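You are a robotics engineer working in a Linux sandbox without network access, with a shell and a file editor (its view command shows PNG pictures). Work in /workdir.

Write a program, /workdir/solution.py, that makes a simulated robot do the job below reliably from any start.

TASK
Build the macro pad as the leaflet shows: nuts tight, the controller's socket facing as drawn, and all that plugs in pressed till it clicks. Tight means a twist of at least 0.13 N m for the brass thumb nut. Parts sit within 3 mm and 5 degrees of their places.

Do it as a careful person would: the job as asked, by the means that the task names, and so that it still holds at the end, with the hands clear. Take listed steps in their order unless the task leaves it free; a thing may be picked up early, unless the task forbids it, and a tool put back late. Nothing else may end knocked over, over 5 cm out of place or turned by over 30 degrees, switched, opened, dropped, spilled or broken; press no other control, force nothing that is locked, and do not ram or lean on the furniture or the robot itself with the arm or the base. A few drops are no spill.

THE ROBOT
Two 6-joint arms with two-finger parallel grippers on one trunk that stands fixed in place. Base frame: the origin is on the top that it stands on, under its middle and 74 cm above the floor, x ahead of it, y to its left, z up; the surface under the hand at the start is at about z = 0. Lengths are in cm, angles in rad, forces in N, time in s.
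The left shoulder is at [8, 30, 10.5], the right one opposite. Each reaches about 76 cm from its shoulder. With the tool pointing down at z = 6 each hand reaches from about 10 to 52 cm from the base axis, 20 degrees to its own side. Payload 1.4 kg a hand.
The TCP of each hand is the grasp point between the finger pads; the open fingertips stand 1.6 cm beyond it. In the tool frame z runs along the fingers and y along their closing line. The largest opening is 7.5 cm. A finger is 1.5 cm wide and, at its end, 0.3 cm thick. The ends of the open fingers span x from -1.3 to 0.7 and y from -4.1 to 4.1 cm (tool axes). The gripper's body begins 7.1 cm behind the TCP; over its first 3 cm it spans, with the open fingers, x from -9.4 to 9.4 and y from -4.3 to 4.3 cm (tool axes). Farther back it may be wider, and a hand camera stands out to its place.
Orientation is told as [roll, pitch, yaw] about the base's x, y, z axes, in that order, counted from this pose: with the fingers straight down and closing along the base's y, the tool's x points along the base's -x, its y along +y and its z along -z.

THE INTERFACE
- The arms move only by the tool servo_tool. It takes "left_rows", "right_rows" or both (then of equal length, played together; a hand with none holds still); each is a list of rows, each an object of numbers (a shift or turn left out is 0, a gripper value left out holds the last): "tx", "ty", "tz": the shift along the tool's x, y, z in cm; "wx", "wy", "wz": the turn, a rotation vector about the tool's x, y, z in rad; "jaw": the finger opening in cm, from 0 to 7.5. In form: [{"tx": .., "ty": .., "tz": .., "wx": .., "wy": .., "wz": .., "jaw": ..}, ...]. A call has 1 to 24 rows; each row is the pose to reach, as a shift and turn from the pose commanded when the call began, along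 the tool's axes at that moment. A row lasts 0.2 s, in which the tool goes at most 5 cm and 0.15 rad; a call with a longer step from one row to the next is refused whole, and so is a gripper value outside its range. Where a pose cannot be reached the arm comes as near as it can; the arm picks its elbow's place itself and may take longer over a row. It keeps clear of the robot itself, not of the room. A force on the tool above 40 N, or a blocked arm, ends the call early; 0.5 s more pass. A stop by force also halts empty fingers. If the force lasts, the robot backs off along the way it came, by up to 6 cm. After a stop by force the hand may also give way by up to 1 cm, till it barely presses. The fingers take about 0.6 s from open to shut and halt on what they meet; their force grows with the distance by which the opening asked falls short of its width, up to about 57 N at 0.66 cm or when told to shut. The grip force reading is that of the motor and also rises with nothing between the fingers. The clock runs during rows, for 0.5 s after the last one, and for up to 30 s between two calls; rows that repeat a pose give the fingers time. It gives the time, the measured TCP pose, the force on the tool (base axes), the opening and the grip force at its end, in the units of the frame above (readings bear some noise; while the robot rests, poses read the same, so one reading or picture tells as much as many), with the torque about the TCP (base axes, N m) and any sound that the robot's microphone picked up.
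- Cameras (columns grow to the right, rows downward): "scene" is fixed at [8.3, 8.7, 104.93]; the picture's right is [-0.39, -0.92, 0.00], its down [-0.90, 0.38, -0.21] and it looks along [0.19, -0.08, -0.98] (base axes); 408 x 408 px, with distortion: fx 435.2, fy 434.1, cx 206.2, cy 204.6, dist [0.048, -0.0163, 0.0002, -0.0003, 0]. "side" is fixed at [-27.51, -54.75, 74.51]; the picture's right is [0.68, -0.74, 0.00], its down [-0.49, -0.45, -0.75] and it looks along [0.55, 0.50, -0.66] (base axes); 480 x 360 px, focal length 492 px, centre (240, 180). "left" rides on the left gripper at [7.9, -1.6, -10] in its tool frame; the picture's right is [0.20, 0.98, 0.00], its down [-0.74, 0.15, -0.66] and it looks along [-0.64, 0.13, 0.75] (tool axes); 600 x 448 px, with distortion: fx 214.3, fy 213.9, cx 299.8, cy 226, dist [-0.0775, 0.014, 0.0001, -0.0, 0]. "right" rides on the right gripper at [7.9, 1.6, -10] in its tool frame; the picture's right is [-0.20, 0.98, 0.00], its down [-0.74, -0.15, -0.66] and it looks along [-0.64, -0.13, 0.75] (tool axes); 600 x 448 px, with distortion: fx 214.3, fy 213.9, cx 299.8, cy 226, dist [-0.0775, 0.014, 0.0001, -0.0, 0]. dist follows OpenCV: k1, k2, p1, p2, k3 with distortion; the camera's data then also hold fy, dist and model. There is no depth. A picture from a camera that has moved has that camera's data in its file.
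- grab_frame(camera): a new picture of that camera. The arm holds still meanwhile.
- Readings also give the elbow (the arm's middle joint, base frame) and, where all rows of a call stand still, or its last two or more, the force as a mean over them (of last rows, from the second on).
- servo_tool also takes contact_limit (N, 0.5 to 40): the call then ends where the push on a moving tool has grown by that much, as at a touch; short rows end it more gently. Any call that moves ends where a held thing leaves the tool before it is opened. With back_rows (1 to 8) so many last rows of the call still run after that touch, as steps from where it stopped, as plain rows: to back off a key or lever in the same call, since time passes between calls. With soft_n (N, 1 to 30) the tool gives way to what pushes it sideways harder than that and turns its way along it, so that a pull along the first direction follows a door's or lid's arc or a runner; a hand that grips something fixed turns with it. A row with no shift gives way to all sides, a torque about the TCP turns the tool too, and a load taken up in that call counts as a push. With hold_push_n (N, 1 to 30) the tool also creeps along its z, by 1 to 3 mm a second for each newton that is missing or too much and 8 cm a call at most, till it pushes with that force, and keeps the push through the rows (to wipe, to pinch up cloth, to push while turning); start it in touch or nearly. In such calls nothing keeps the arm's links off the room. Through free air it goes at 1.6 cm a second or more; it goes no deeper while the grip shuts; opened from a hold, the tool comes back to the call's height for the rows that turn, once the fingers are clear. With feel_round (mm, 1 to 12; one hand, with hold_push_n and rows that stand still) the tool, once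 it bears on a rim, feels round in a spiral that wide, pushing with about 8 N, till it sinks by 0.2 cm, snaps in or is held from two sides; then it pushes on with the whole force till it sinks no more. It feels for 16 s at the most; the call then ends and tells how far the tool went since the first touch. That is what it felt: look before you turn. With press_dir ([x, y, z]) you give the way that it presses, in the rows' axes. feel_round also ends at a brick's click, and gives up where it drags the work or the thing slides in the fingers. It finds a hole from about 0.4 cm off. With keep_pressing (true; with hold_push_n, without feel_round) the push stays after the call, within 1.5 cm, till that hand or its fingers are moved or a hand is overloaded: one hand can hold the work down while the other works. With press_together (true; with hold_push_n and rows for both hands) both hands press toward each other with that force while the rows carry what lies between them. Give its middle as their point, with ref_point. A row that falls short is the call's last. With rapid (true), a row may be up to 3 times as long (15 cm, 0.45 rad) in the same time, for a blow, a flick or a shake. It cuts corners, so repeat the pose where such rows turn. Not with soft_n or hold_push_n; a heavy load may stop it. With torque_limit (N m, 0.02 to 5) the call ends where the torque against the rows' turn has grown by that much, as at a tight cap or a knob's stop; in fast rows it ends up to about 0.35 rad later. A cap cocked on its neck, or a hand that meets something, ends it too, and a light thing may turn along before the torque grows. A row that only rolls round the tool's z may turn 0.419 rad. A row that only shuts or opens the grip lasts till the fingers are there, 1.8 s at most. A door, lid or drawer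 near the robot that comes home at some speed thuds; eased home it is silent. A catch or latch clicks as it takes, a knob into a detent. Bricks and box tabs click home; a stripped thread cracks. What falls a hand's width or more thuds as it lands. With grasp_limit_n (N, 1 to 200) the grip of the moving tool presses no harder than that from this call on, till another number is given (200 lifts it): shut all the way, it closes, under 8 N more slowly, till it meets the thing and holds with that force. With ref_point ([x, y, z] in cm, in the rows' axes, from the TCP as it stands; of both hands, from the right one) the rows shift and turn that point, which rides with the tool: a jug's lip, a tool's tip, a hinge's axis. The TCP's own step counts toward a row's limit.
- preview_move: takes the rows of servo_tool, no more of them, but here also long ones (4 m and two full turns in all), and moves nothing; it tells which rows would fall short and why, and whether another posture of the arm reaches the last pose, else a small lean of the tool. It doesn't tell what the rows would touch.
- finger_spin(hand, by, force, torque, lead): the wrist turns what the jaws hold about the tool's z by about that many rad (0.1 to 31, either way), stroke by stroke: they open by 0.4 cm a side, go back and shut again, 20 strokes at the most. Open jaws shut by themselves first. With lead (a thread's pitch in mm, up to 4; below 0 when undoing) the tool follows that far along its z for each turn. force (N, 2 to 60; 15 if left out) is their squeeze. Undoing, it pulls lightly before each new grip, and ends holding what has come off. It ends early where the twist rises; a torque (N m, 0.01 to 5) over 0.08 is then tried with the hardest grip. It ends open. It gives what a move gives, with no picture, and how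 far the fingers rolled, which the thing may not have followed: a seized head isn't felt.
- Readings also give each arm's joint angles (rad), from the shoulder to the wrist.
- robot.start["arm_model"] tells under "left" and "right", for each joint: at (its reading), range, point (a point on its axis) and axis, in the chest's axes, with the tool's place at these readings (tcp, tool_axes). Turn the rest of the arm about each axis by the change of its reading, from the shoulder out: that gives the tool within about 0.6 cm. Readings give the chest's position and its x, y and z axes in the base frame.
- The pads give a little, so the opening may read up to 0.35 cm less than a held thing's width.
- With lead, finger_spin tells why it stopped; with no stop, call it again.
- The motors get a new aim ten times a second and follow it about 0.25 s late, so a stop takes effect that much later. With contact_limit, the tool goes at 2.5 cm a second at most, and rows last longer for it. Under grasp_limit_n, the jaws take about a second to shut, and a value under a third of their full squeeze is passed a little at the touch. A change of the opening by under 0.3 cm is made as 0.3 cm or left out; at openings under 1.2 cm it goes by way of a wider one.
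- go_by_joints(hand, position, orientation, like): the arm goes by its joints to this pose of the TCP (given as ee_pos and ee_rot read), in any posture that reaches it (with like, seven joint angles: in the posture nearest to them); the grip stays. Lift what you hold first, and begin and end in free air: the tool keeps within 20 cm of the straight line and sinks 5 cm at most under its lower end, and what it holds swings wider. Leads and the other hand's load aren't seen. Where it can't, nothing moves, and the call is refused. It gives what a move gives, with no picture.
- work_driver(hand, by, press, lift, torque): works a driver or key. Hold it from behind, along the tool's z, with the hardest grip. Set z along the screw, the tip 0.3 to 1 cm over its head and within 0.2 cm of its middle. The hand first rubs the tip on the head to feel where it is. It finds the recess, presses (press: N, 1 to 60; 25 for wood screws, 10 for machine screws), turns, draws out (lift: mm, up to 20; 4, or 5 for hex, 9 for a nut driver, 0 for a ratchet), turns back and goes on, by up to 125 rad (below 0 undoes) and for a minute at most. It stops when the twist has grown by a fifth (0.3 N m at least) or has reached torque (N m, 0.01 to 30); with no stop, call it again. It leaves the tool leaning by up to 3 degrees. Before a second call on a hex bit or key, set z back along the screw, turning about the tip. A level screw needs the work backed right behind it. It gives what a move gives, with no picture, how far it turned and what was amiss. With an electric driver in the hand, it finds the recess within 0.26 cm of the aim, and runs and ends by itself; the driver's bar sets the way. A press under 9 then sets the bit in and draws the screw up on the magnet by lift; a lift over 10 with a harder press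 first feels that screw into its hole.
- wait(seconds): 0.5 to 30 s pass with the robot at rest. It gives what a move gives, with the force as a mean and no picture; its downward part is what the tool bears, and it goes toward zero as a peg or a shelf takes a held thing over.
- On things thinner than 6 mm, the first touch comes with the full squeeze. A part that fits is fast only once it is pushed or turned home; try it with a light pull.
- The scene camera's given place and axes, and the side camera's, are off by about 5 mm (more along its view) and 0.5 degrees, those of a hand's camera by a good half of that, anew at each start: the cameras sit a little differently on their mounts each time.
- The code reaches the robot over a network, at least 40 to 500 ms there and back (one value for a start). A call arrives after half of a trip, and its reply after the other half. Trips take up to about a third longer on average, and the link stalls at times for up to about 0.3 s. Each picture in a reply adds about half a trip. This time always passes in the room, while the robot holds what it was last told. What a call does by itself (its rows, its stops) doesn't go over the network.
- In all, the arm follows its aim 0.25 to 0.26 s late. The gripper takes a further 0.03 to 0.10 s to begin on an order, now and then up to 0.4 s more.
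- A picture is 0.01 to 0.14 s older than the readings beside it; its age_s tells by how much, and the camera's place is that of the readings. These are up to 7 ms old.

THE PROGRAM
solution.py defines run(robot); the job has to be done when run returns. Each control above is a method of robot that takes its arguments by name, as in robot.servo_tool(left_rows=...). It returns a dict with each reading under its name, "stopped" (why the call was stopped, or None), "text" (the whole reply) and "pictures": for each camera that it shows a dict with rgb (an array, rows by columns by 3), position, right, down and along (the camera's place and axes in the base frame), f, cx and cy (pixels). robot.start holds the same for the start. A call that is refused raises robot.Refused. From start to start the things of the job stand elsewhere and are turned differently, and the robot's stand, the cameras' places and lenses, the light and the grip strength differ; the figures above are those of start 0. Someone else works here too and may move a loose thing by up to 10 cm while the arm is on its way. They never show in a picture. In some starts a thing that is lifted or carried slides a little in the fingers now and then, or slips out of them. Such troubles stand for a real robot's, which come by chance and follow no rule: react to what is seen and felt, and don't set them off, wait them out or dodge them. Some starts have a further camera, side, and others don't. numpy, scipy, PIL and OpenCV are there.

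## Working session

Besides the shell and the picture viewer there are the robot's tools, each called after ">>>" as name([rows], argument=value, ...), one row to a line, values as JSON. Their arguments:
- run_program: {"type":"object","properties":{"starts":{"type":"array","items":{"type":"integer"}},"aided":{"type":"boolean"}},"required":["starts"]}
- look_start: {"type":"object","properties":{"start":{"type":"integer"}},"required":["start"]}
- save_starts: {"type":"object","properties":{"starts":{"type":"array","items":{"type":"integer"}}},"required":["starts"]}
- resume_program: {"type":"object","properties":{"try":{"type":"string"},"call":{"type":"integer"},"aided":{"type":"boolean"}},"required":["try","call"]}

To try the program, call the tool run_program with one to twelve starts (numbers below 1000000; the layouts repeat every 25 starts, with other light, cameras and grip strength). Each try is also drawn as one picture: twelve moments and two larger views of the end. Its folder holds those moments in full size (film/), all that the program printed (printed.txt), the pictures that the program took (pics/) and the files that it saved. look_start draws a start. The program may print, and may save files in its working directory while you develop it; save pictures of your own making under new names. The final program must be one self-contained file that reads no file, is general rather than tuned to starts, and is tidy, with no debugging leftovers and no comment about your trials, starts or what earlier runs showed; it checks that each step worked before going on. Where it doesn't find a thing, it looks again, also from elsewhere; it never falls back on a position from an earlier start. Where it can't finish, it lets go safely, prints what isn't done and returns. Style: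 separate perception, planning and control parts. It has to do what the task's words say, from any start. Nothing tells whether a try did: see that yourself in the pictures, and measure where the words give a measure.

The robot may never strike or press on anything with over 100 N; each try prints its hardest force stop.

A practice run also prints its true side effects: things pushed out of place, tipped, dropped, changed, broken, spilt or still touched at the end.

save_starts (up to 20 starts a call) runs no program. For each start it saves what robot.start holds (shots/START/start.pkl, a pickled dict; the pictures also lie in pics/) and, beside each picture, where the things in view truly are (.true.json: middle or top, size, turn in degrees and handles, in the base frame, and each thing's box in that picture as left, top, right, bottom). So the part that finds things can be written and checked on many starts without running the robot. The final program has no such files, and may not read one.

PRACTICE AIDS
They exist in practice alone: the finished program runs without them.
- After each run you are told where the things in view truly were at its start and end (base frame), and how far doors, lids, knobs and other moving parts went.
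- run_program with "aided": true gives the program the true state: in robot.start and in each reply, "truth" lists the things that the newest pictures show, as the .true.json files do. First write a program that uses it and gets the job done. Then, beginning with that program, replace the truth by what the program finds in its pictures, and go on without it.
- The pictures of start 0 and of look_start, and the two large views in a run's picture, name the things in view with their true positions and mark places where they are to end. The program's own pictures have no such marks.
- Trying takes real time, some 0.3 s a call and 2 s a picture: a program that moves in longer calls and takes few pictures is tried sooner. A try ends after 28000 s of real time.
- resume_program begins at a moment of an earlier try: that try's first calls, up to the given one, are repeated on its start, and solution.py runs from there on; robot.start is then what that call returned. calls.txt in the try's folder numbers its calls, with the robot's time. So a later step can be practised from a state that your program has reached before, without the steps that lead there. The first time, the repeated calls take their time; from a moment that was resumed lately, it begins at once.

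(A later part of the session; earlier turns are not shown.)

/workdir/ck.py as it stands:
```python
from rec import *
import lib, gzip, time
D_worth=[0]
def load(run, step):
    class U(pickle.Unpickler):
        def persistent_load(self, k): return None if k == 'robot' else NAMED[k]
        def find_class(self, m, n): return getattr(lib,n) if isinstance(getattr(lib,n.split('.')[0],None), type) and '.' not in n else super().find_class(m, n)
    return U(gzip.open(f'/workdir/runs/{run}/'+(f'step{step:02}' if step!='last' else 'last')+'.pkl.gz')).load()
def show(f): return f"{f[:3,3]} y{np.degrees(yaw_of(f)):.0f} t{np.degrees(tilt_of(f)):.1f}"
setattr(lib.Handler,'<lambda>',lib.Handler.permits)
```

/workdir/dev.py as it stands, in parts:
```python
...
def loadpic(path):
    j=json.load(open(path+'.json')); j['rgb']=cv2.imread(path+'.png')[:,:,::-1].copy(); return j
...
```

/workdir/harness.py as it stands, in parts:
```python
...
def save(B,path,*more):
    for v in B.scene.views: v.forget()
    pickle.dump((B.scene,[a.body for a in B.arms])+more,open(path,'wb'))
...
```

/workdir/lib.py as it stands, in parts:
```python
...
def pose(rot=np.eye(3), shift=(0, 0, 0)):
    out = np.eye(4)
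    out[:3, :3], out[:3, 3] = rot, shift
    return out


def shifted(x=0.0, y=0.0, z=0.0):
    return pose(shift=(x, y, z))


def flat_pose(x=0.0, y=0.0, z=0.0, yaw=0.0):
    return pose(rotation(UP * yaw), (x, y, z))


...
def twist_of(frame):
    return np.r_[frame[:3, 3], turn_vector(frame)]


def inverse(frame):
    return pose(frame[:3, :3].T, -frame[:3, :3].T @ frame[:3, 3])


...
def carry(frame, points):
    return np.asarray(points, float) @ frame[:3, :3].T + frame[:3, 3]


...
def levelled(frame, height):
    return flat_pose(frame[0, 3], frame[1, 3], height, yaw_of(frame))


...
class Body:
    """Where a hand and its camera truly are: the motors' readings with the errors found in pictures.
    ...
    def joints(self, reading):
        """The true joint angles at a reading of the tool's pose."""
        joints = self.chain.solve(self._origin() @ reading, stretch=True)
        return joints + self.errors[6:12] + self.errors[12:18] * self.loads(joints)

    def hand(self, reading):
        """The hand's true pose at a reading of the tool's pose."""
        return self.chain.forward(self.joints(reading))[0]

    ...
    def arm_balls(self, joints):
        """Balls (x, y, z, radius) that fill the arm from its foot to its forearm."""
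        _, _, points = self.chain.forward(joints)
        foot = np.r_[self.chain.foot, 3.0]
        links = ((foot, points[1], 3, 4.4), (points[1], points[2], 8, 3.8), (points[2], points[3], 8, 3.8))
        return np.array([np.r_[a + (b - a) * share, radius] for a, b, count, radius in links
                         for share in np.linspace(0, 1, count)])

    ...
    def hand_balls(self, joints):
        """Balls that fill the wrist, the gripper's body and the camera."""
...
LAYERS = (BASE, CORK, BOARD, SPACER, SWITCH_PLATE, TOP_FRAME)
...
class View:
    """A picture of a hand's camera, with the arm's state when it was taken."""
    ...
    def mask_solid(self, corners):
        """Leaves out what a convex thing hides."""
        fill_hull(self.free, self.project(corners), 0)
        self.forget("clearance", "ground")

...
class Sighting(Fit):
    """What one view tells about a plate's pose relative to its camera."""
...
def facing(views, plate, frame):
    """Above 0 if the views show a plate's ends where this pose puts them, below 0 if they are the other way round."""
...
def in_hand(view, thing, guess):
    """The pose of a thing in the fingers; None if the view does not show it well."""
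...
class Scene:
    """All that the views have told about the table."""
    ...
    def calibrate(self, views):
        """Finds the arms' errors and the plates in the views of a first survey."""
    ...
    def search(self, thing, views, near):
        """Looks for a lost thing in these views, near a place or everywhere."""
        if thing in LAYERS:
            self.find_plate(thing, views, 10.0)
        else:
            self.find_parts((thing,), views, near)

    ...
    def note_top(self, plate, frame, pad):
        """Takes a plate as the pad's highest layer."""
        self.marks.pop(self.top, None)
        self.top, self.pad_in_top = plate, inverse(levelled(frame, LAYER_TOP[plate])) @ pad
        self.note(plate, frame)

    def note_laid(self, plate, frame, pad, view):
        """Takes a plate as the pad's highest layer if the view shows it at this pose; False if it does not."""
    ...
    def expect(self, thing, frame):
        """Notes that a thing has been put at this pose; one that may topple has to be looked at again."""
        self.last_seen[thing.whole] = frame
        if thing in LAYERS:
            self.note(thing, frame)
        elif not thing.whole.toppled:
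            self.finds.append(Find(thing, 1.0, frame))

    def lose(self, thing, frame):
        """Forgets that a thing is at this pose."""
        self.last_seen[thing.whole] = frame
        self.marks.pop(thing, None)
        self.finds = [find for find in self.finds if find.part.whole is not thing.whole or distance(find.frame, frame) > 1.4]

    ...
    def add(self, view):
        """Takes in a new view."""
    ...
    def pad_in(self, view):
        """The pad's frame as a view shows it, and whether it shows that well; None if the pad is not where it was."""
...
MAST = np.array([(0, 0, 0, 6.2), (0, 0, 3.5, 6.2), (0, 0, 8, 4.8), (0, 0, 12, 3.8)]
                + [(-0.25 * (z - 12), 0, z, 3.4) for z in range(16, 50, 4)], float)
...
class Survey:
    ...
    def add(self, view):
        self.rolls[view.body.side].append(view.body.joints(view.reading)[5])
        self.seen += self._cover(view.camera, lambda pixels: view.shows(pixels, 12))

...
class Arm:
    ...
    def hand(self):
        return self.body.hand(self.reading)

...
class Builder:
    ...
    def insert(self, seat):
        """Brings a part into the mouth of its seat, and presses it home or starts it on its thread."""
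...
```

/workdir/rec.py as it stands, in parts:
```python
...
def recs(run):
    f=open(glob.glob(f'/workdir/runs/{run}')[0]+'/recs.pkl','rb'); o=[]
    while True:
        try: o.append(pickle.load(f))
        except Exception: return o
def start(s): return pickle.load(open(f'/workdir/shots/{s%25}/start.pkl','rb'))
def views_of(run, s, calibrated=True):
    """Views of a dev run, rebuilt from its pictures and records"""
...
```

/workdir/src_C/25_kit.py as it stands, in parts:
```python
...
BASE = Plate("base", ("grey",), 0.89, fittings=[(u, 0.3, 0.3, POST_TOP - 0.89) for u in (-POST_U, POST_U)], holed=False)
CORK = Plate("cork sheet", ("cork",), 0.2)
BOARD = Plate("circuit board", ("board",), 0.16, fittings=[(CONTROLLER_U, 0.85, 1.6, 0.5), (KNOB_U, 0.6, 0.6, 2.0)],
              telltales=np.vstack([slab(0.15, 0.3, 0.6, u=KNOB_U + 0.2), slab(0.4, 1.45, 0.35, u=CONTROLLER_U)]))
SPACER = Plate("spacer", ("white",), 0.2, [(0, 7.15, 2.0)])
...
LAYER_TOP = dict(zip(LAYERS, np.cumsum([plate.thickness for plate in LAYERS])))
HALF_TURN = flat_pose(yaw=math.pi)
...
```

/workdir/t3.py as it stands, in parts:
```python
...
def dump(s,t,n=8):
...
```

```bash
cd /workdir && cat src/32_plates.py; sed -n 60,177p src/20_kinematics.py
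```

```text
# ================================================================ perception: plates

TONE_BLUR = np.array([0.12, 0.04, 0.04], np.float32)
PALE = ("grey", "white")      # shades that can be taken for one another
LEANS = ((0, 0), (0.25, 0), (-0.25, 0), (0, 0.1), (0, -0.1), (0.6, 0), (-0.6, 0))      # about u and v, to start from
EDGE_MIX = np.array([[0.33, 0.33, 0.33], [1.0, 0, -0.85], [-0.6, 1.1, -0.5]], np.float32).T


def likeness(tone, *shades):
    """How well tones match any of these shades, from 0 to 1."""
    ranges = [np.array(SHADES[shade], np.float32).T for shade in shades]
    beyond = [np.maximum(np.maximum(low - tone, tone - high), 0) / TONE_BLUR for low, high in ranges]
    return np.exp(-0.5 * np.min([(far * far).sum(-1) for far in beyond], 0))


def steps_along(profiles, width):
    """At each place of the profiles, the mean over the samples before it less that over those after it."""
    kernel = np.r_[np.ones(width), 0, -np.ones(width)].astype(np.float32) / width
    return cv2.filter2D(profiles, -1, kernel[None], borderType=cv2.BORDER_REPLICATE)


def trace_rims(view, thing, frame, reach):
    """Looks for a thing's rims within reach (pixels) of where its pose puts them.

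    Gives, for the samples that the view shows: how the pose moves each across its rim, how far it
    is from the rim in the picture, that distance's spread (infinite where no rim is seen).
    """
    to_camera = inverse(view.camera) @ frame

    def seen(local):
        return view.lens.project(carry(to_camera, local))

    points, across, flank, vague = thing.outline(seen, reach >= 4)
    pixels = seen(points)
    keep = view.shows(pixels, 3) if len(points) else np.zeros(0, bool)
    if keep.sum() < 4:
        return np.zeros((0, 6)), np.zeros(0), np.zeros(0)
    points, pixels, across, flank, vague = (values[keep] for values in (points, pixels, across, flank, vague))

    pitch = 0.5 if reach < 4 else 1.0
    offsets = np.arange(-math.ceil(reach / pitch) - 4, math.ceil(reach / pitch) + 5) * pitch
    line = pixels[:, None] + across[:, None] * offsets[:, None]
    rgb = sample(view.rgb, line)
    step = steps_along(likeness(tones(rgb), *thing.shades), 4)
    if reach < 4:
        slope = np.linalg.norm(steps_along(rgb @ EDGE_MIX, 1), axis=-1)
        worth = slope * np.clip(cv2.dilate(step, np.ones((1, 5))) / 0.3, 0, 1) / 3.0
    else:
        worth = step * 3.0 * np.exp(-0.5 * (offsets / reach) ** 2)
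    worth = worth * view.shows(line, 2)
    rows, best = np.arange(len(worth)), worth[:, 4:-4].argmax(1) + 4
    before, peak, after = (worth[rows, best + i] for i in (-1, 0, 1))
    found = (peak > 1.0) & (peak >= before) & (peak >= after)
    gaps = offsets[best] + pitch * 0.5 * (before - after) / np.minimum(before - 2 * peak + after, -1e-6)
    spreads = (0.3 + 1.0 / np.maximum(peak, 1.0) + 1.2 * flank) if reach < 4 else reach / 4 + flank / 2
    moves = np.stack([((seen(points + 1e-3 * axis) - pixels) * across).sum(1) / 1e-3 for axis in np.eye(3)], 1)
    return np.hstack([moves, np.cross(points, moves)]), np.where(found, gaps, 0), np.where(found, spreads * vague, np.inf)


def rim_equations(effect, gaps, spreads, prior_firm, prior_pull):
    """Normal equations of the rim samples, with those that disagree with the rest weighed down."""
    step = np.zeros(6)
    for _ in range(4):
        weights = 1 / (spreads ** 2 + (gaps - effect @ step) ** 2)
        weights *= 1 / (1 + ((gaps - effect @ step) / (3 * spreads)) ** 2)
        firm, pull = effect.T @ (effect * weights[:, None]), -effect.T @ (weights * gaps)
        step = -np.linalg.solve(firm + prior_firm, pull + prior_pull)
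    agreeing = np.isfinite(spreads) & (np.abs(gaps - effect @ step) < 2 * spreads)
    return firm, pull, step, agreeing


class Fit:
    """The pose near a guess at which a thing's rims best match some views."""

    def __init__(self, views, thing, guess, spread, reaches):
        self.frame, prior = guess, np.diag(np.asarray(spread, float) ** -2)
        for reach in reaches:
            traces = [trace_rims(view, thing, self.frame, reach) for view in views]
            effect, gaps, spreads = (np.concatenate(part) for part in zip(*traces))
            prior_pull = prior @ twist_of(inverse(guess) @ self.frame)
            self.firm, pull, step, agreeing = rim_equations(effect, gaps, spreads, prior, prior_pull)
            self.frame = self.frame @ twisted(step)
        self.pull = pull + self.firm @ step
        self.agreeing, self.shown = int(agreeing.sum()), len(agreeing)      # how many samples agree, and of how many
        crosswise = agreeing[np.abs(effect[:, 0]) > np.abs(effect[:, 1])]
        self.anchored = crosswise.sum() >= 3                                # whether they fix its place lengthwise
        self.good = self.anchored and self.agreeing >= 25 and agreeing.mean() > 0.45 and crosswise.mean() >= 0.35
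        self.refuted = self.shown >= 50 and agreeing.mean() < (0.3 if self.anchored else 0.55)


class Sighting(Fit):
    """What one view tells about a plate's pose relative to its camera."""

    def __init__(self, view, plate, guess, spread):
        super().__init__([view], plate, guess, spread * np.array([1, 1, 1, 0.12, 0.08, 0.08]), (8, 5, 3, 2, 2))
        self.view, self.relative = view, inverse(view.camera) @ self.frame
        into_plate = adjoint(inverse(self.frame) @ view.hand)
        noise = into_plate @ np.diag(VIEW_NOISE ** 2) @ into_plate.T
        loosen = np.linalg.inv(np.eye(6) + self.firm @ noise)
        self.firm, self.pull = loosen @ self.firm, loosen @ self.pull

    def linearised(self, frame):
        gap = twist_of(inverse(self.view.camera @ self.relative) @ frame)
        weight = 1 / (1 + gap @ self.firm @ gap / 12)
        return weight * self.firm, weight * (self.firm @ gap + self.pull)


def match_plate(plate, grid, evidence):
    """The level poses (x, y, yaw) at which a plate best covers the evidence for it, with their scores."""
    span = np.arange(-28, 29) * grid.step
    x, y = np.meshgrid(span, span, indexing="ij")
    best, turns = np.full(grid.shape, -9.0, np.float32), np.zeros(grid.shape)
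    for yaw in np.arange(0, 2 * math.pi / plate.turns, math.pi / 36):
        u, v = x * math.cos(yaw) + y * math.sin(yaw), y * math.cos(yaw) - x * math.sin(yaw)
        top = plate.covers(u, v)
        beside = ~top & (np.abs(u) < HALF_LENGTH + 1.0) & (np.abs(v) < HALF_WIDTH + 1.0)
        kernel = top / top.sum() - 0.8 * beside / beside.sum()
        score = cv2.filter2D(evidence, -1, kernel.astype(np.float32), borderType=cv2.BORDER_CONSTANT)
        turns[score > best] = yaw
        best = np.maximum(best, score)
    peaks = np.argwhere((best == cv2.dilate(best, np.ones((13, 13)))) & (best > 0.2))
    found = [(float(best[i, j]), (grid.x[i, j], grid.y[i, j], turns[i, j])) for i, j in peaks]
    return sorted(found, reverse=True)


def best_views(views, frame, count):
    """The views that show most of a plate, and most sharply."""
    marks = carry(frame, [(u, v, 0) for u in (-10, -5, 0, 5, 10) for v in (-2.8, 2.8)])
    worth = [(np.minimum(view.sharpness(marks), 12) * view.shows(view.project(marks), 4)).sum() for view in views]
    return [views[i] for i in np.argsort(worth)[::-1][:count] if worth[i] > 20]


def lift_plate(views, plate, place, height):
    """A plate's full pose from its level pose in a mosaic, and the share of its rims that is seen."""
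    level = flat_pose(place[0], place[1], height, place[2])
    views, fits = best_views(views, level, 5), []
    for lean in LEANS if views else ():
        fit = Fit(views, plate, level @ twisted([0, 0, 0, *lean, 0]), [2, 2, 0.7, 0.15, 0.08, 0.2], (12, 10, 7, 5, 3, 3))
        fits.append((fit.agreeing / max(fit.shown, 60) * (1.0 if fit.anchored else 0.4), fit.frame))
        if fits[-1][0] > 0.8:
            break
    share, frame = max(fits, key=lambda fit: fit[0], default=(0.0, level))
    return share, frame @ HALF_TURN if plate.turns == 1 and facing(views, plate, frame) < 0 else frame


def facing(views, plate, frame):
    """Above 0 if the views show a plate's ends where this pose puts them, below 0 if they are the other way round."""
    looks = []
    for turned in (frame @ HALF_TURN, frame):
        seen = [(view, view.project(carry(turned, plate.telltales))) for view in views]
        alike = [likeness(sample(view.tones, pixels), *plate.shades)[view.shows(pixels)] for view, pixels in seen]
        looks.append(np.concatenate(alike + [[0.5]]).mean())
    return looks[0] - looks[1]


def over(thing, frame, points, margin):
    """Which points lie over or under a thing, and how far above its frame's plane."""
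    local = carry(inverse(frame), points)
    return (np.abs(local[..., :2]) < thing.half_sizes + margin).all(-1), local[..., 2]


def plate_matches(views, plate, allowed, height, covers):
    """Poses at about this height at which the views show a plate, perhaps partly under others; each with a score."""
    def hidden(points):
        return np.any([over(other, frame, points, 0.3)[0] for other, frame in covers] + [np.zeros(points.shape[:-1], bool)], 0)

    grid = Grid(0.4, (-8, 60), (-92, 40))
    rgb, worth = mosaic(views, grid, height)
    evidence = (likeness(tones(rgb), plate.shades[0]) * (worth > 1) * allowed(grid.x, grid.y)).astype(np.float32)
    evidence[hidden(grid.points(height))] = 0.25
    matches = [(score, place) for score, place in match_plate(plate, grid, evidence)
               if hidden(carry(flat_pose(*place[:2], height, place[2]), plate.points)).mean() < 0.8]
    for score, place in matches[:3]:
        if score > 0.5 * matches[0][0]:
            share, frame = lift_plate(views, plate, place, height)
            in_sight = max(1 - hidden(carry(frame, plate.points)).mean(), 0.35)
            sunken = max(-carry(frame, plate.corners)[:, 2].min() - 0.6, 0)      # into the table
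            yield min(share / in_sight, 1.0) + 0.5 * score - min(0.3 * sunken, 0.3), frame


def find_plate(views, plate, allowed, known, refuted, fallen):
    """A plate's pose, or None if the views do not show it.

    It may lie partly under the known plates, and on top of them if it has fallen.  Poses that a
    close look has refuted count less.
    """
    def mistaken(frame):
        alike = [other for thing, other in known if thing.shades[0] in PALE and plate.shades[0] in PALE]
        return any(distance(frame, other) < 0.6 and abs(wrapped(yaw_of(frame) - yaw_of(other), math.pi)) < 0.08
                   and frame[2, 3] < other[2, 3] + 0.15 for other in alike)

    fits = list(plate_matches(views, plate, allowed, plate.thickness + (0 if plate is BASE else STICK_TOP), known))
    for height in (plate.thickness, 1.6, 2.9) if fallen else ():
        if max((score for score, _ in fits), default=0) < 1.15:
            fits += [(score, frame) for score, frame in plate_matches(views, plate, allowed, height, ()) if not mistaken(frame)]
    fits = [(score - 0.15 * sum(distance(frame, old) < 0.8 for old in refuted), frame) for score, frame in fits]
    return max([(0.85, None)] + fits, key=lambda fit: fit[0])[1]


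        return np.minimum(joints - self.limits[:, 0], self.limits[:, 1] - joints)


class Body:
    """Where a hand and its camera truly are: the motors' readings with the errors found in pictures.

    The errors are, six numbers each: the readings' origin, the joints' zeros, the joints' sag and
    the camera's mount.
    """

    SPREAD = np.r_[[1.5] * 3, [0.02] * 3, [0.02] * 3, 0.06, 0.04, 0.05, [0.005] * 6, [0.05] * 3, [0.005] * 3]
    MASSES = (1.0, 1.0, 0.5, 0.9)     # upper arm, forearm, wrist, hand (kg, roughly)
    FOOT_PLATE = (3.6, 10.0)          # half sizes

    def __init__(self, side, start):
        self.side = side
        self.chain = Chain(start["arm_model"][side], np.array(start["chest position"]))
        picture = start["pictures"][side]
        axes = Rotation.from_matrix(np.c_[picture["right"], picture["down"], picture["along"]])
        self.mount = inverse(read_pose(start, side)) @ pose(axes.as_matrix(), picture["position"])
        self.errors = np.zeros(len(self.SPREAD))

    def loads(self, joints):
        """The weight's torque on each joint (N m)."""
        tool, axes, points = self.chain.forward(joints)
        middles = [(points[1] + points[2]) / 2, (points[2] + points[3]) / 2, points[4], carry(tool, [-3, 0, -10])]
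        torques = np.zeros(6)
        for last, middle, mass in zip((1, 2, 4, 5), middles, self.MASSES):
            torques[:last + 1] += (np.cross(middle - points, -UP * mass * 0.098) * axes).sum(1)[:last + 1]
        return torques

    def _origin(self):
        foot = shifted(*self.chain.foot)
        return foot @ twisted(self.errors[:6]) @ inverse(foot)

    def camera_in_hand(self):
        return twisted(self.errors[18:]) @ self.mount

    def joints(self, reading):
        """The true joint angles at a reading of the tool's pose."""
        joints = self.chain.solve(self._origin() @ reading, stretch=True)
        return joints + self.errors[6:12] + self.errors[12:18] * self.loads(joints)

    def hand(self, reading):
        """The hand's true pose at a reading of the tool's pose."""
        return self.chain.forward(self.joints(reading))[0]

    def _reading_at(self, joints):
        loaded = joints - self.errors[6:12]
        unloaded = loaded - self.errors[12:18] * self.loads(loaded)
        unloaded = loaded - self.errors[12:18] * self.loads(unloaded)
        return inverse(self._origin()) @ self.chain.forward(unloaded)[0]

    def reading_for(self, hand):
        """What the tool's pose reads when the hand has this true pose."""
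        return self._reading_at(self.chain.solve(hand, stretch=True))

    def slack(self, joints):
        """How far each joint is from the nearer end of its range, truly or by its reading."""
        true, read = self.chain.slack(joints), joints - self.errors[6:12]
        if true.min() < 0.35 or joints[2] < 1.3:
            read = self.chain.solve(self._reading_at(joints), stretch=True)
            read[2] -= 2.5 * max(joints[2] - read[2], 0)      # an arm sways if it reads as nearly straight and is not
        return np.minimum(true, self.chain.slack(read))

    def posture(self, hand, least_slack=0.04):
        """The true joint angles for a pose of the hand; None if it is out of reach."""
        joints = self.chain.solve(hand)
        return joints if joints is not None and self.slack(joints).min() > least_slack else None

    def leaning(self, hand, most=0.9):
        """The pose with the fingers leant outward as little as is needed to reach it with ease; None if that won't do."""
        outward, best, ease = unit(hand[:2, 3] - self.chain.foot), None, 0.02
        for lean in np.arange(0, most + 0.01, 0.05):
            leant = pose(rotation(lean * np.array([outward[1], -outward[0], 0])) @ hand[:3, :3], hand[:3, 3])
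            joints = self.chain.solve(leant)
            slack = -1.0 if joints is None else self.slack(joints).min()
            if slack > 0.06:
                return leant
            if slack > ease + 0.005:
                best, ease = leant, slack
        return best

    def arm_balls(self, joints):
        """Balls (x, y, z, radius) that fill the arm from its foot to its forearm."""
        _, _, points = self.chain.forward(joints)
        foot = np.r_[self.chain.foot, 3.0]
        links = ((foot, points[1], 3, 4.4), (points[1], points[2], 8, 3.8), (points[2], points[3], 8, 3.8))
        return np.array([np.r_[a + (b - a) * share, radius] for a, b, count, radius in links
                         for share in np.linspace(0, 1, count)])

    def foot_gap(self, points):
        """How far these points are from the plate on which the arm is mounted."""
        return np.linalg.norm(np.maximum(np.abs(points[..., :2] - self.chain.foot) - self.FOOT_PLATE, 0), axis=-1)

    def hand_balls(self, joints):
        """Balls that fill the wrist, the gripper's body and the camera."""
        tool, _, points = self.chain.forward(joints)
        lens, motor = self.mount[:3, 3], points[4] + 2.0 * unit(points[4] - carry(tool, [-4.4, 0, -16.6]))
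        local = [(x, y, -8.7, 2.0) for x in (-7.6, -4.4, -1.2) for y in (-3, 0, 3)] + [(-4.4, 0, z, 3.6) for z in (-12, -16)]
        local += [(*(lens + [0.3, 0, -0.8]), 2.0), (4, lens[1], -12.5, 1.6), (1, lens[1], -14, 1.6)]
        local = np.array(local, float)
        local[:, :3] = carry(tool, local[:, :3])
        return np.vstack([local, np.r_[points[4], 4.2], np.r_[motor, 3.6], np.r_[points[3], 4.2], np.r_[(points[3] + points[4]) / 2, 4.2]])

    def error_twists(self, reading):
        """How each error moves the camera: one column each, a shift at the origin and a turn."""
        joints = self.joints(reading)
        tool, axes, points = self.chain.forward(joints)
        hinges = np.vstack([np.cross(points, axes).T, axes.T])
        return np.hstack([adjoint(shifted(*self.chain.foot)), hinges, hinges * self.loads(joints), adjoint(tool)])


def read_pose(reply, side):
    turn = Rotation.from_euler("xyz", reply[side + "_ee_rot"]).as_matrix()
    return pose(turn @ TOOL_DOWN, reply[side + "_ee_pos"])
```

```bash
cd /workdir && cat > tmp/rp122.py <<'E'
import sys; sys.path.insert(0,'/workdir')
from ck import *
def cam(p): return pose(Rotation.from_matrix(np.c_[p['right'],p['down'],p['along']]).as_matrix(), p['position'])
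V=views_of('070_start122',122); v=V[10]; nominal=inverse(v.reading)@cam(loadpic(v.file)); table=v.table
B=load('070_start122',4); S=B.scene; body=B.handler.right.body
def view(n,opening):
    p=loadpic(f'/workdir/runs/069_start122/pics/{n:03}_right'); return View(p,body,cam(p)@inverse(nominal),opening,(),table)
pad=S.pad; print(show(pad))
deg=lambda t:t*[1,1,1,57.3,57.3,57.3]
for n,op,plate in ((87,5.55,BASE),(102,7,CORK),(112,1.06,CORK),(124,2.5,BOARD),(142,5.57,BOARD),(157,7,SPACER),(161,7,SPACER)):
    v=view(n,op)
    for turn in (np.eye(4),HALF_TURN)[:3-plate.turns]:
        f=pad@shifted(z=LAYER_TOP[plate])@turn; s=Sighting(v,plate,f,0.3)
        print(n,plate.name,s.good,s.anchored,s.agreeing,s.shown,deg(twist_of(inverse(f)@s.frame)),round(facing([v],plate,s.frame),2) if plate.turns==1 else '', show(s.frame))
E
python3 tmp/rp122.py; sed -n 1,118p src/25_kit.py
```

```text
[ 18.99 -11.09   0.  ] y-9 t0.0
87 base True True 97 97 [ 0.19  0.18 -0.15 -0.95 -0.19 -0.08]  [ 19.21 -10.93   0.74] y-9 t1.0
102 cork sheet False False 30 80 [-0.    0.06  0.08 -0.08 -0.    0.  ]  [ 19.   -11.03   1.17] y-9 t0.1
112 cork sheet True True 85 91 [ 0.14  0.02  0.05 -0.55 -0.21  0.13]  [ 19.14 -11.09   1.14] y-9 t0.6
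124 circuit board True True 75 83 [-0.07  0.02  0.09  0.17  0.02  0.2 ] 0.51 [ 18.93 -11.06   1.34] y-9 t0.2
124 circuit board True True 75 83 [ 0.05 -0.02  0.09 -0.07 -0.03  0.2 ] -0.51 [ 18.95 -11.06   1.34] y172 t0.1
142 circuit board True True 92 105 [ 0.05  0.14  0.03 -0.41 -0.4   0.05] 0.33 [ 19.07 -10.96   1.28] y-9 t0.6
142 circuit board True True 92 105 [-0.05 -0.14  0.03  0.41  0.4   0.06] -0.33 [ 19.07 -10.96   1.28] y171 t0.6
157 spacer True True 217 228 [ 0.    0.04  0.09 -0.14 -0.23  0.07]  [ 19.   -11.04   1.54] y-9 t0.3
161 spacer True True 220 234 [-0.16 -0.02  0.08  0.67 -0.1   0.02]  [ 18.84 -11.08   1.53] y-9 t0.7
# ================================================================ the kit, as the leaflet draws it

# The pad's axes: u runs from the controller to the knob, the USB socket faces +v, z is up.
HALF_LENGTH, HALF_WIDTH = 10.0, 2.8
POST_U, POST_TOP, PAD_TOP = 8.8, 3.2, 3.8
STICK_TOP = 1.2
CONTROLLER_U, KNOB_U = -5.8, 5.4
KEY_U = {"red": -3.25, "yellow": -1.35, "green": 0.55, "blue": 2.45}

# Colours, as ranges of brightness, warmth and greenness (see tones).
SHADES = {
    "grey": ((-1.0, 0.45), (0.11, 0.24), (-0.05, 0.03)),
    "white": ((0.05, 1.2), (0.14, 0.33), (-0.04, 0.04)),
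    "cork": ((-0.6, 0.4), (0.62, 0.95), (0.0, 0.11)),
    "orange": ((-0.6, 0.4), (1.0, 1.9), (-0.1, 0.14)),
    "paled": ((-0.5, 0.6), (0.4, 1.0), (-0.13, -0.05)),
    "board": ((-1.3, 0.4), (-0.3, 0.25), (0.17, 1.0)),
    "black": ((-3.0, -0.85), (-0.2, 0.35), (-0.12, 0.1)),
    "neutral": ((-3.0, 2.0), (0.12, 0.3), (-0.13, 0.04)),
    "glare": ((0.6, 2.0), (0.15, 1.2), (-0.05, 0.3)),
    "red": ((-1.3, 0.8), (0.55, 1.7), (-0.7, -0.15)),
    "yellow": ((-1.2, 0.9), (0.6, 1.7), (0.15, 0.6)),
    "green": ((-1.4, 0.6), (-0.15, 0.25), (0.22, 0.8)),
    "blue": ((-1.4, 0.5), (-1.3, -0.25), (-0.16, 0.08)),
    "sheen": ((-1.4, 0.9), (-1.3, -0.17), (-0.16, 0.06)),
    "purple": ((-1.5, 0.3), (-0.2, 0.17), (-0.6, -0.13)),
}
NEUTRAL = np.array([0.0, 0.1, 0.0])      # between the table and what has no colour


def rim_samples(u, v, half_u, half_v, corner, inward=False):
    """Points (u, v) along a rounded rectangle, each with the direction that leads off the plate."""
    rows = []
    for quarter in range(4):
        angle = quarter * math.pi / 2
        out, along = np.array([math.cos(angle), math.sin(angle)]), np.array([-math.sin(angle), math.cos(angle)])
        deep, long = (half_u, half_v) if quarter % 2 == 0 else (half_v, half_u)
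        straight = long - max(corner, 0.25)
        if straight > 0.1:
            rows += [np.r_[out * deep + along * t, out] for t in np.linspace(-straight, straight, int(5 * straight) + 2)]
        for turn in (0.39, 1.18) if corner > 0.2 else ():
            slant = out * math.cos(turn) + along * math.sin(turn)
            rows.append(np.r_[out * (deep - corner) + along * (long - corner) + slant * corner, slant])
    return (np.array(rows) + [u, v, 0, 0]) * ([1, 1, -1, -1] if inward else 1)


def slab(half_u, half_v, *heights, u=0.0, v=0.0):
    return np.array([(u + a * half_u, v + b * half_v, z) for z in heights for a in (-1, 1) for b in (-1, 1)])


def disc(radius, *heights):
    return np.array([(radius * math.cos(a), radius * math.sin(a), z) for z in heights
                     for a in np.linspace(0, 2 * math.pi, 24, endpoint=False)])


class Plate:
    """A layer of the pad.  Its frame's origin is the middle of its top."""

    half_sizes = np.array([HALF_LENGTH, HALF_WIDTH])
    balls = np.array([(u, v, 0, 1.2) for u in np.linspace(-9, 9, 7) for v in (-1.8, 1.8)])

    def __init__(self, name, shades, thickness, windows=(), fittings=(), telltales=(), holed=True):
        self.name, self.thickness = name, thickness
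        self.shades = shades                             # its own shade, then others that it shows
        self.windows = list(windows)                     # u, half length, half width
        self.fittings = list(fittings)                   # the same and a height, for things that stand on it
        self.telltales = np.array(telltales)             # points that have its shade only if it is turned end for end
        self.turns = 1 if len(telltales) else 2          # in how many ways it looks the same
        self.rest = thickness                            # its frame's height on the table
        self.whole, self.toppled = self, []
        self.corners = slab(HALF_LENGTH + 0.1, HALF_WIDTH + 0.1, 0, -thickness)
        rims = [rim_samples(0, 0, HALF_LENGTH, HALF_WIDTH, 0.6)]
        rims += [rim_samples(u, 0, half_u, half_v, 0, True) for u, half_u, half_v in windows]
        rims += [rim_samples(u, 0, 0.3, 0.3, 0.3, True) for u in (-POST_U, POST_U) if holed]
        samples = np.vstack(rims)
        self.points, self.normals = (np.c_[samples[:, i:i + 2], np.zeros(len(samples))] for i in (0, 2))
        self.vague = 1.0 + (np.abs(np.abs(samples[:, 0]) - POST_U) + np.abs(samples[:, 1]) < 0.5)

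    def outline(self, seen, rough):
        """Points on the rims; for each, the way off the plate in the picture, its flank's width and its vagueness."""
        pixels = seen(self.points)
        along = unit(seen(self.points + 0.02 * np.cross(UP, self.normals)) - pixels)
        across = np.c_[-along[:, 1], along[:, 0]]
        outward = ((seen(self.points + 0.02 * self.normals) - pixels) * across).sum(1) / 0.02
        across *= np.sign(outward)[:, None]
        flank = np.maximum(((seen(self.points - UP * self.thickness) - pixels) * across).sum(1), 0)
        points = self.points - np.outer(flank > 0, UP) * self.thickness * (1.0 if rough else 0.5)
        return [values[np.abs(outward) > 2.5] for values in (points, across, flank, self.vague)]

    def covers(self, u, v):
        """Whether the plate's top is at these places."""
        inside = (np.abs(u) < HALF_LENGTH) & (np.abs(v) < HALF_WIDTH)
        for middle, half_u, half_v, *_ in self.windows + self.fittings:
            inside &= (np.abs(u - middle) > half_u) | (np.abs(v) > half_v)
        return inside

    def relief(self, local, margin):
        """How far above its frame's plane it reaches within a margin of these points."""
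        return np.max([height * (np.abs(local[..., 0] - u) < half_u + margin) * (np.abs(local[..., 1]) < half_v + margin)
                       for u, half_u, half_v, height in self.fittings] + [0 * local[..., 0]], 0)


BASE = Plate("base", ("grey",), 0.89, fittings=[(u, 0.3, 0.3, POST_TOP - 0.89) for u in (-POST_U, POST_U)], holed=False)
CORK = Plate("cork sheet", ("cork",), 0.2)
BOARD = Plate("circuit board", ("board",), 0.16, fittings=[(CONTROLLER_U, 0.85, 1.6, 0.5), (KNOB_U, 0.6, 0.6, 2.0)],
              telltales=np.vstack([slab(0.15, 0.3, 0.6, u=KNOB_U + 0.2), slab(0.4, 1.45, 0.35, u=CONTROLLER_U)]))
SPACER = Plate("spacer", ("white",), 0.2, [(0, 7.15, 2.0)])
SWITCH_PLATE = Plate("switch plate", ("white",), 0.3,
                     [(CONTROLLER_U, 1.0, 1.8), (KNOB_U, 0.75, 0.75)] + [(u, 0.7, 0.7) for u in KEY_U.values()],
                     telltales=np.vstack([slab(0.4, 1.25, 0, u=CONTROLLER_U), slab(0.05, 0.3, 0, u=-3.55)]))
TOP_FRAME = Plate("top frame", ("orange", "paled"), 0.3, [(0, 7.15, 2.0)])
LAYERS = (BASE, CORK, BOARD, SPACER, SWITCH_PLATE, TOP_FRAME)
LAYER_TOP = dict(zip(LAYERS, np.cumsum([plate.thickness for plate in LAYERS])))
HALF_TURN = flat_pose(yaw=math.pi)


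class Part:
    """A small part.  Its frame's origin is the middle of its foot; its axes are the pad's once it is in place."""
```

```bash
cd /workdir && cat > tmp/rp122.py <<'E'
import sys; sys.path.insert(0,'/workdir')
from ck import *
def cam(p): return pose(Rotation.from_matrix(np.c_[p['right'],p['down'],p['along']]).as_matrix(), p['position'])
deg=lambda t:t*[1,1,1,57.3,57.3,57.3]
V=views_of('070_start122',122); nominal={v.body.side:inverse(v.reading)@cam(loadpic(v.file)) for v in (V[0],V[10])}
ST=start(122); Bd={k:Body(k,ST) for k in ('right','left')}
for k in Bd: Bd[k].mount=nominal[k].copy()
last={k:inverse(np.eye(4))@cam(loadpic(f'/workdir/runs/069_start122/pics/000_{k}'))@inverse(nominal[k]) for k in Bd}; table={k:None for k in Bd}
def view(n,side='right',opening=7.5):
    p=loadpic(f'/workdir/runs/069_start122/pics/{n:03}_{side}'); b=Bd[side]; last[side]=r=cam(p)@inverse(nominal[side])
    o=Bd['left' if side=='right' else 'right']; oj=o.joints(last[o.side])
    balls=np.vstack([b.arm_balls(b.joints(r)),MAST]+([o.arm_balls(oj),o.hand_balls(oj)] if n<17 else []))
    v=View(p,b,r,opening,balls,table[side]); table[side]=v.table; return v
S=Scene(list(Bd.values()))
vs=[view(0,'right'),view(0,'left')]+[view(n,'left') for n in (2,5,7,10,12)]+[view(n) for n in (18,20,23,25,28,30,33,35,38,40,42)]
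S.calibrate(vs)
for p,m in S.marks.items(): print(p.name,show(m.frame),len(m.sightings))
pickle.dump((S,Bd,last,table,nominal),open('/workdir/tmp/s122.pkl','wb'))
E
python3 tmp/rp122.py; sed -n 30,105p runs/069_start122/calls.txt | awk '{printf "%s:%s:%s  ", $1,$2,substr($4,1,4)}'; python3 - <<'E'
from PIL import Image, ImageDraw
o=Image.new('RGB',(1800,1344))
for i,n in enumerate((42,45,60,68,71,84,87,92,97)):
    m=Image.open(f'/workdir/runs/069_start122/pics/{n:03}_right.png').convert('RGB'); ImageDraw.Draw(m).text((5,5),str(n),fill='red'); o.paste(m,(i%3*600,i//3*448))
o.resize((1350,1008)).save('/workdir/v/a.png')
E
```

```text
top frame [36.34 15.63  0.99] y93 t14.7 9
switch plate [27.33 15.22  1.51] y-88 t0.2 9
circuit board [ 21.81 -30.96   1.27] y106 t0.0 10
spacer [ 40.02 -30.92   1.42] y93 t0.2 11
cork sheet [39.6  -8.07  1.39] y90 t0.1 9
base [ 18.68 -14.09   0.89] y6 t0.0 11
30:54.4:grab  31:56.5:serv  32:56.6:grab  33:59.1:serv  34:59.2:grab  35:76.5:serv  36:76.6:grab  37:76.8:prev  38:77.8:serv  39:78.6:serv  40:79.4:serv  41:80.2:serv  42:81.2:serv  43:82.0:serv  44:82.8:serv  45:83.6:serv  46:85.0:serv  47:86.5:serv  48:88.1:serv  49:88.2:grab  50:89.9:serv  51:90.9:serv  52:92.1:serv  53:93.5:serv  54:94.5:serv  55:95.9:serv  56:96.0:grab  57:105.7:serv  58:105.7:grab  59:106.0:prev  60:107.0:serv  61:107.7:serv  62:108.5:serv  63:109.3:serv  64:110.1:serv  65:111.1:serv  66:111.9:serv  67:112.8:serv  68:114.4:serv  69:116.1:serv  70:116.2:grab  71:120.0:serv  72:120.0:grab  73:122.2:serv  74:123.0:serv  75:124.2:serv  76:125.2:serv  77:125.3:grab  78:126.4:serv  79:127.4:serv  80:128.6:serv  81:128.7:grab  82:130.6:serv  83:130.7:prev  84:134.8:serv  85:134.8:grab  86:135.0:prev  87:136.0:serv  88:136.8:serv  89:137.8:serv  90:138.8:serv  91:140.4:serv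  92:140.5:grab  93:146.1:serv  94:146.2:grab  95:148.1:serv  96:148.9:serv  97:149.7:serv  98:150.5:serv  99:151.7:serv  100:152.7:serv  101:152.8:grab  102:154.1:serv  103:155.1:serv  104:156.4:serv  105:156.5:grab  
```

View /workdir/v/a.png

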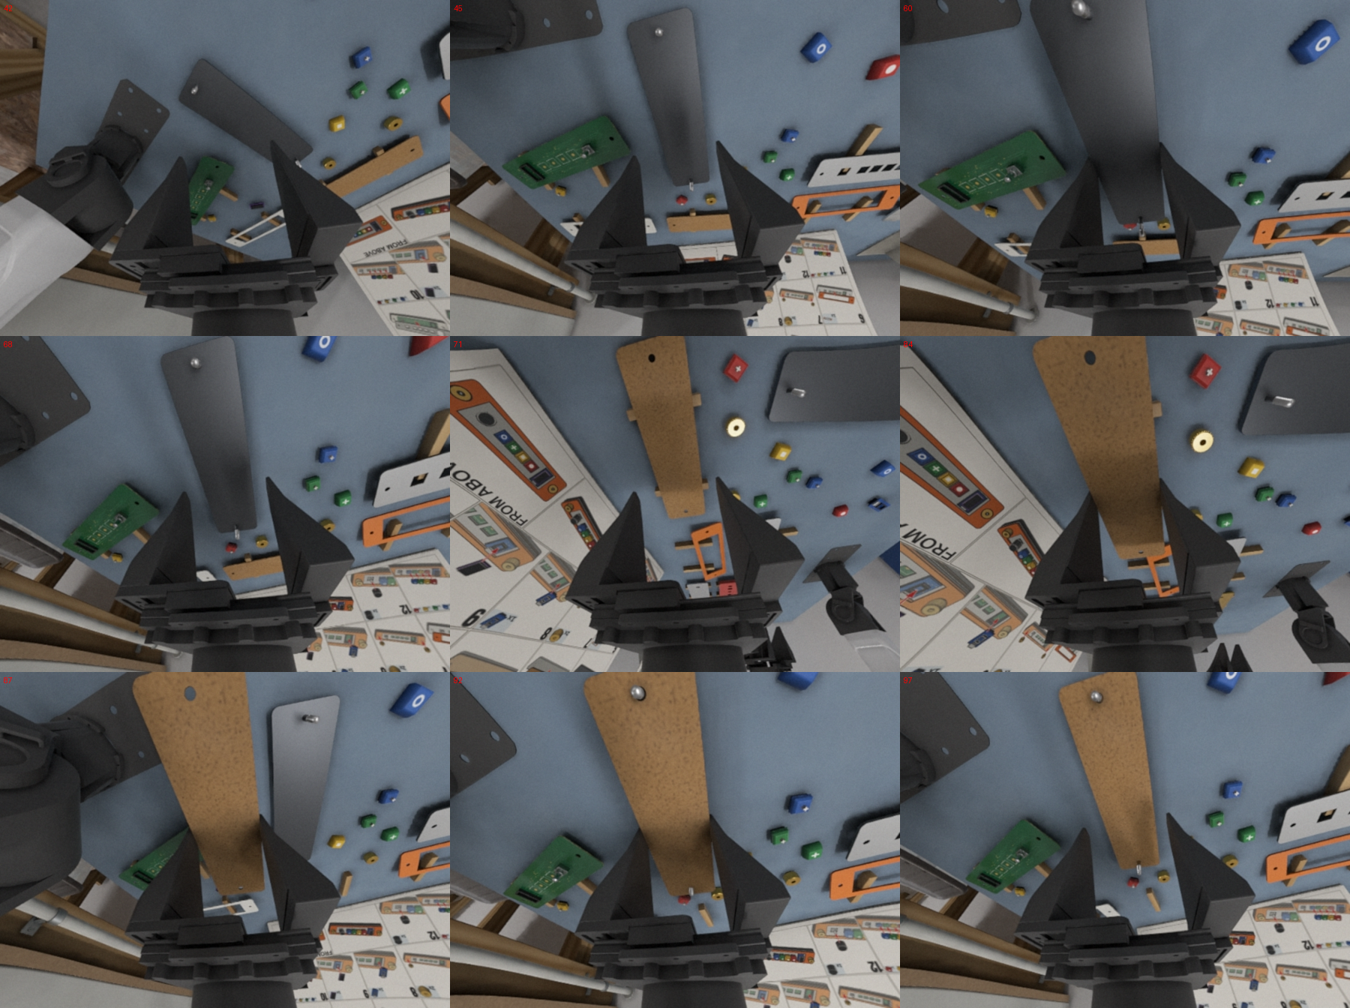

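```bash
cd /workdir && cat > tmp/rp122b.py <<'E'
exec(open('/workdir/tmp/rp122.py').read().split('S=Scene')[0])
S,Bd,last,table,nominal=pickle.load(open('/workdir/tmp/s122.pkl','rb'))
import lib
byname={p.name:p for p in LAYERS}
S.marks={byname[p.name]:m for p,m in S.marks.items()}; S.finds=[]
R=recs('070_start122'); held={r['thing']:r['held'] for r in R if r['thing']}
def look(n,op,thing=None):
    v=view(n,'right',op)
    if thing:
        seen=in_hand(v,thing,v.hand@held[thing.name])
        if seen is not None: held[thing.name]=inverse(v.hand)@seen
        else: print('no load')
        v.mask_solid(carry(v.hand@held[thing.name],thing.corners))
    S.add(v); return v
def laid(plate,pad,turn,v):
    f=pad@shifted(z=LAYER_TOP[plate])@turn; s=Sighting(v,plate,f,0.3); print('laid',plate.name,s.good,s.agreeing,s.shown,deg(twist_of(inverse(f)@s.frame)),show(s.frame))
    return S.note_laid(plate,f,pad,v)
def padin(v):
    was=S.pad; p,good=S.pad_in(v); print('pad',good,show(was),show(p),deg(twist_of(inverse(was)@p))); return p
look(45,7.3); S.lose(BASE,S.marks[BASE].frame); look(60,5.59,BASE)
S.expect(BASE,flat_pose(18.9,-11.0,.89,np.radians(-9))); look(68,7.3); b=S.marks[BASE].frame; print(show(b)); S.note_top(BASE,b,levelled(b,0))
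look(71,7); S.lose(CORK,S.marks[CORK].frame); look(84,5.55,CORK); pad=padin(look(87,5.55,CORK)); look(92,5.55,CORK); print(laid(CORK,pad,np.eye(4),look(97,7)))
look(102,2.5); S.lose(BOARD,S.marks[BOARD].frame); look(109,1.06,BOARD); pad=padin(look(112,1.06,BOARD)); v=look(119,1.06,BOARD); print(show(v.hand@held['circuit board'])); v=look(124,2.5); print(laid(BOARD,pad,np.eye(4),v))
if S.top is not BOARD:
    S.last_seen[BOARD]=pad@shifted(z=1.25); S.search(BOARD,[v],None); f=S.marks[BOARD].frame; print('found',show(f),show(S.pad)); S.note_top(BOARD,f,S.pad)
look(126,7); S.lose(SPACER,S.marks[SPACER].frame); look(140,5.57,SPACER); pad=padin(look(142,5.57,SPACER)); v=look(153,5.57,SPACER); print(show(v.hand@held['spacer'])); print(laid(SPACER,pad,np.eye(4),look(157,7)))
E
python3 tmp/rp122b.py
```

```text
[ 18.98 -11.08   0.89] y-9 t0.0
pad True [ 18.88 -10.99   0.  ] y-9 t0.0 [ 19.16 -11.01  -0.06] y-9 t0.0 [ 0.28  0.02 -0.06  0.    0.   -0.05]
laid cork sheet True 135 139 [-0.15 -0.04  0.02 -0.19 -0.14  0.32] [ 19.01 -11.03   1.05] y-8 t0.2
True
pad True [ 19.15 -11.03   0.  ] y-9 t0.0 [ 19.19 -11.02  -0.09] y-9 t0.0 [ 0.04  0.02 -0.09  0.    0.   -0.02]
[ 19.18 -11.02   2.55] y-9 t0.6
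laid circuit board True 75 83 [-0.29 -0.05  0.11 -0.03  0.14  0.14] [ 18.9  -11.02   1.27] y-9 t0.1
True
pad True [ 19.18 -10.92   0.  ] y-9 t0.0 [ 19.18 -10.93  -0.14] y-9 t0.0 [ 0.   -0.01 -0.14  0.    0.   -0.  ]
[ 19.09 -11.03   2.63] y-9 t0.6
laid spacer True 217 228 [-0.21 -0.13  0.17 -0.   -0.18 -0.08] [ 18.95 -11.02   1.48] y-9 t0.2
True
```

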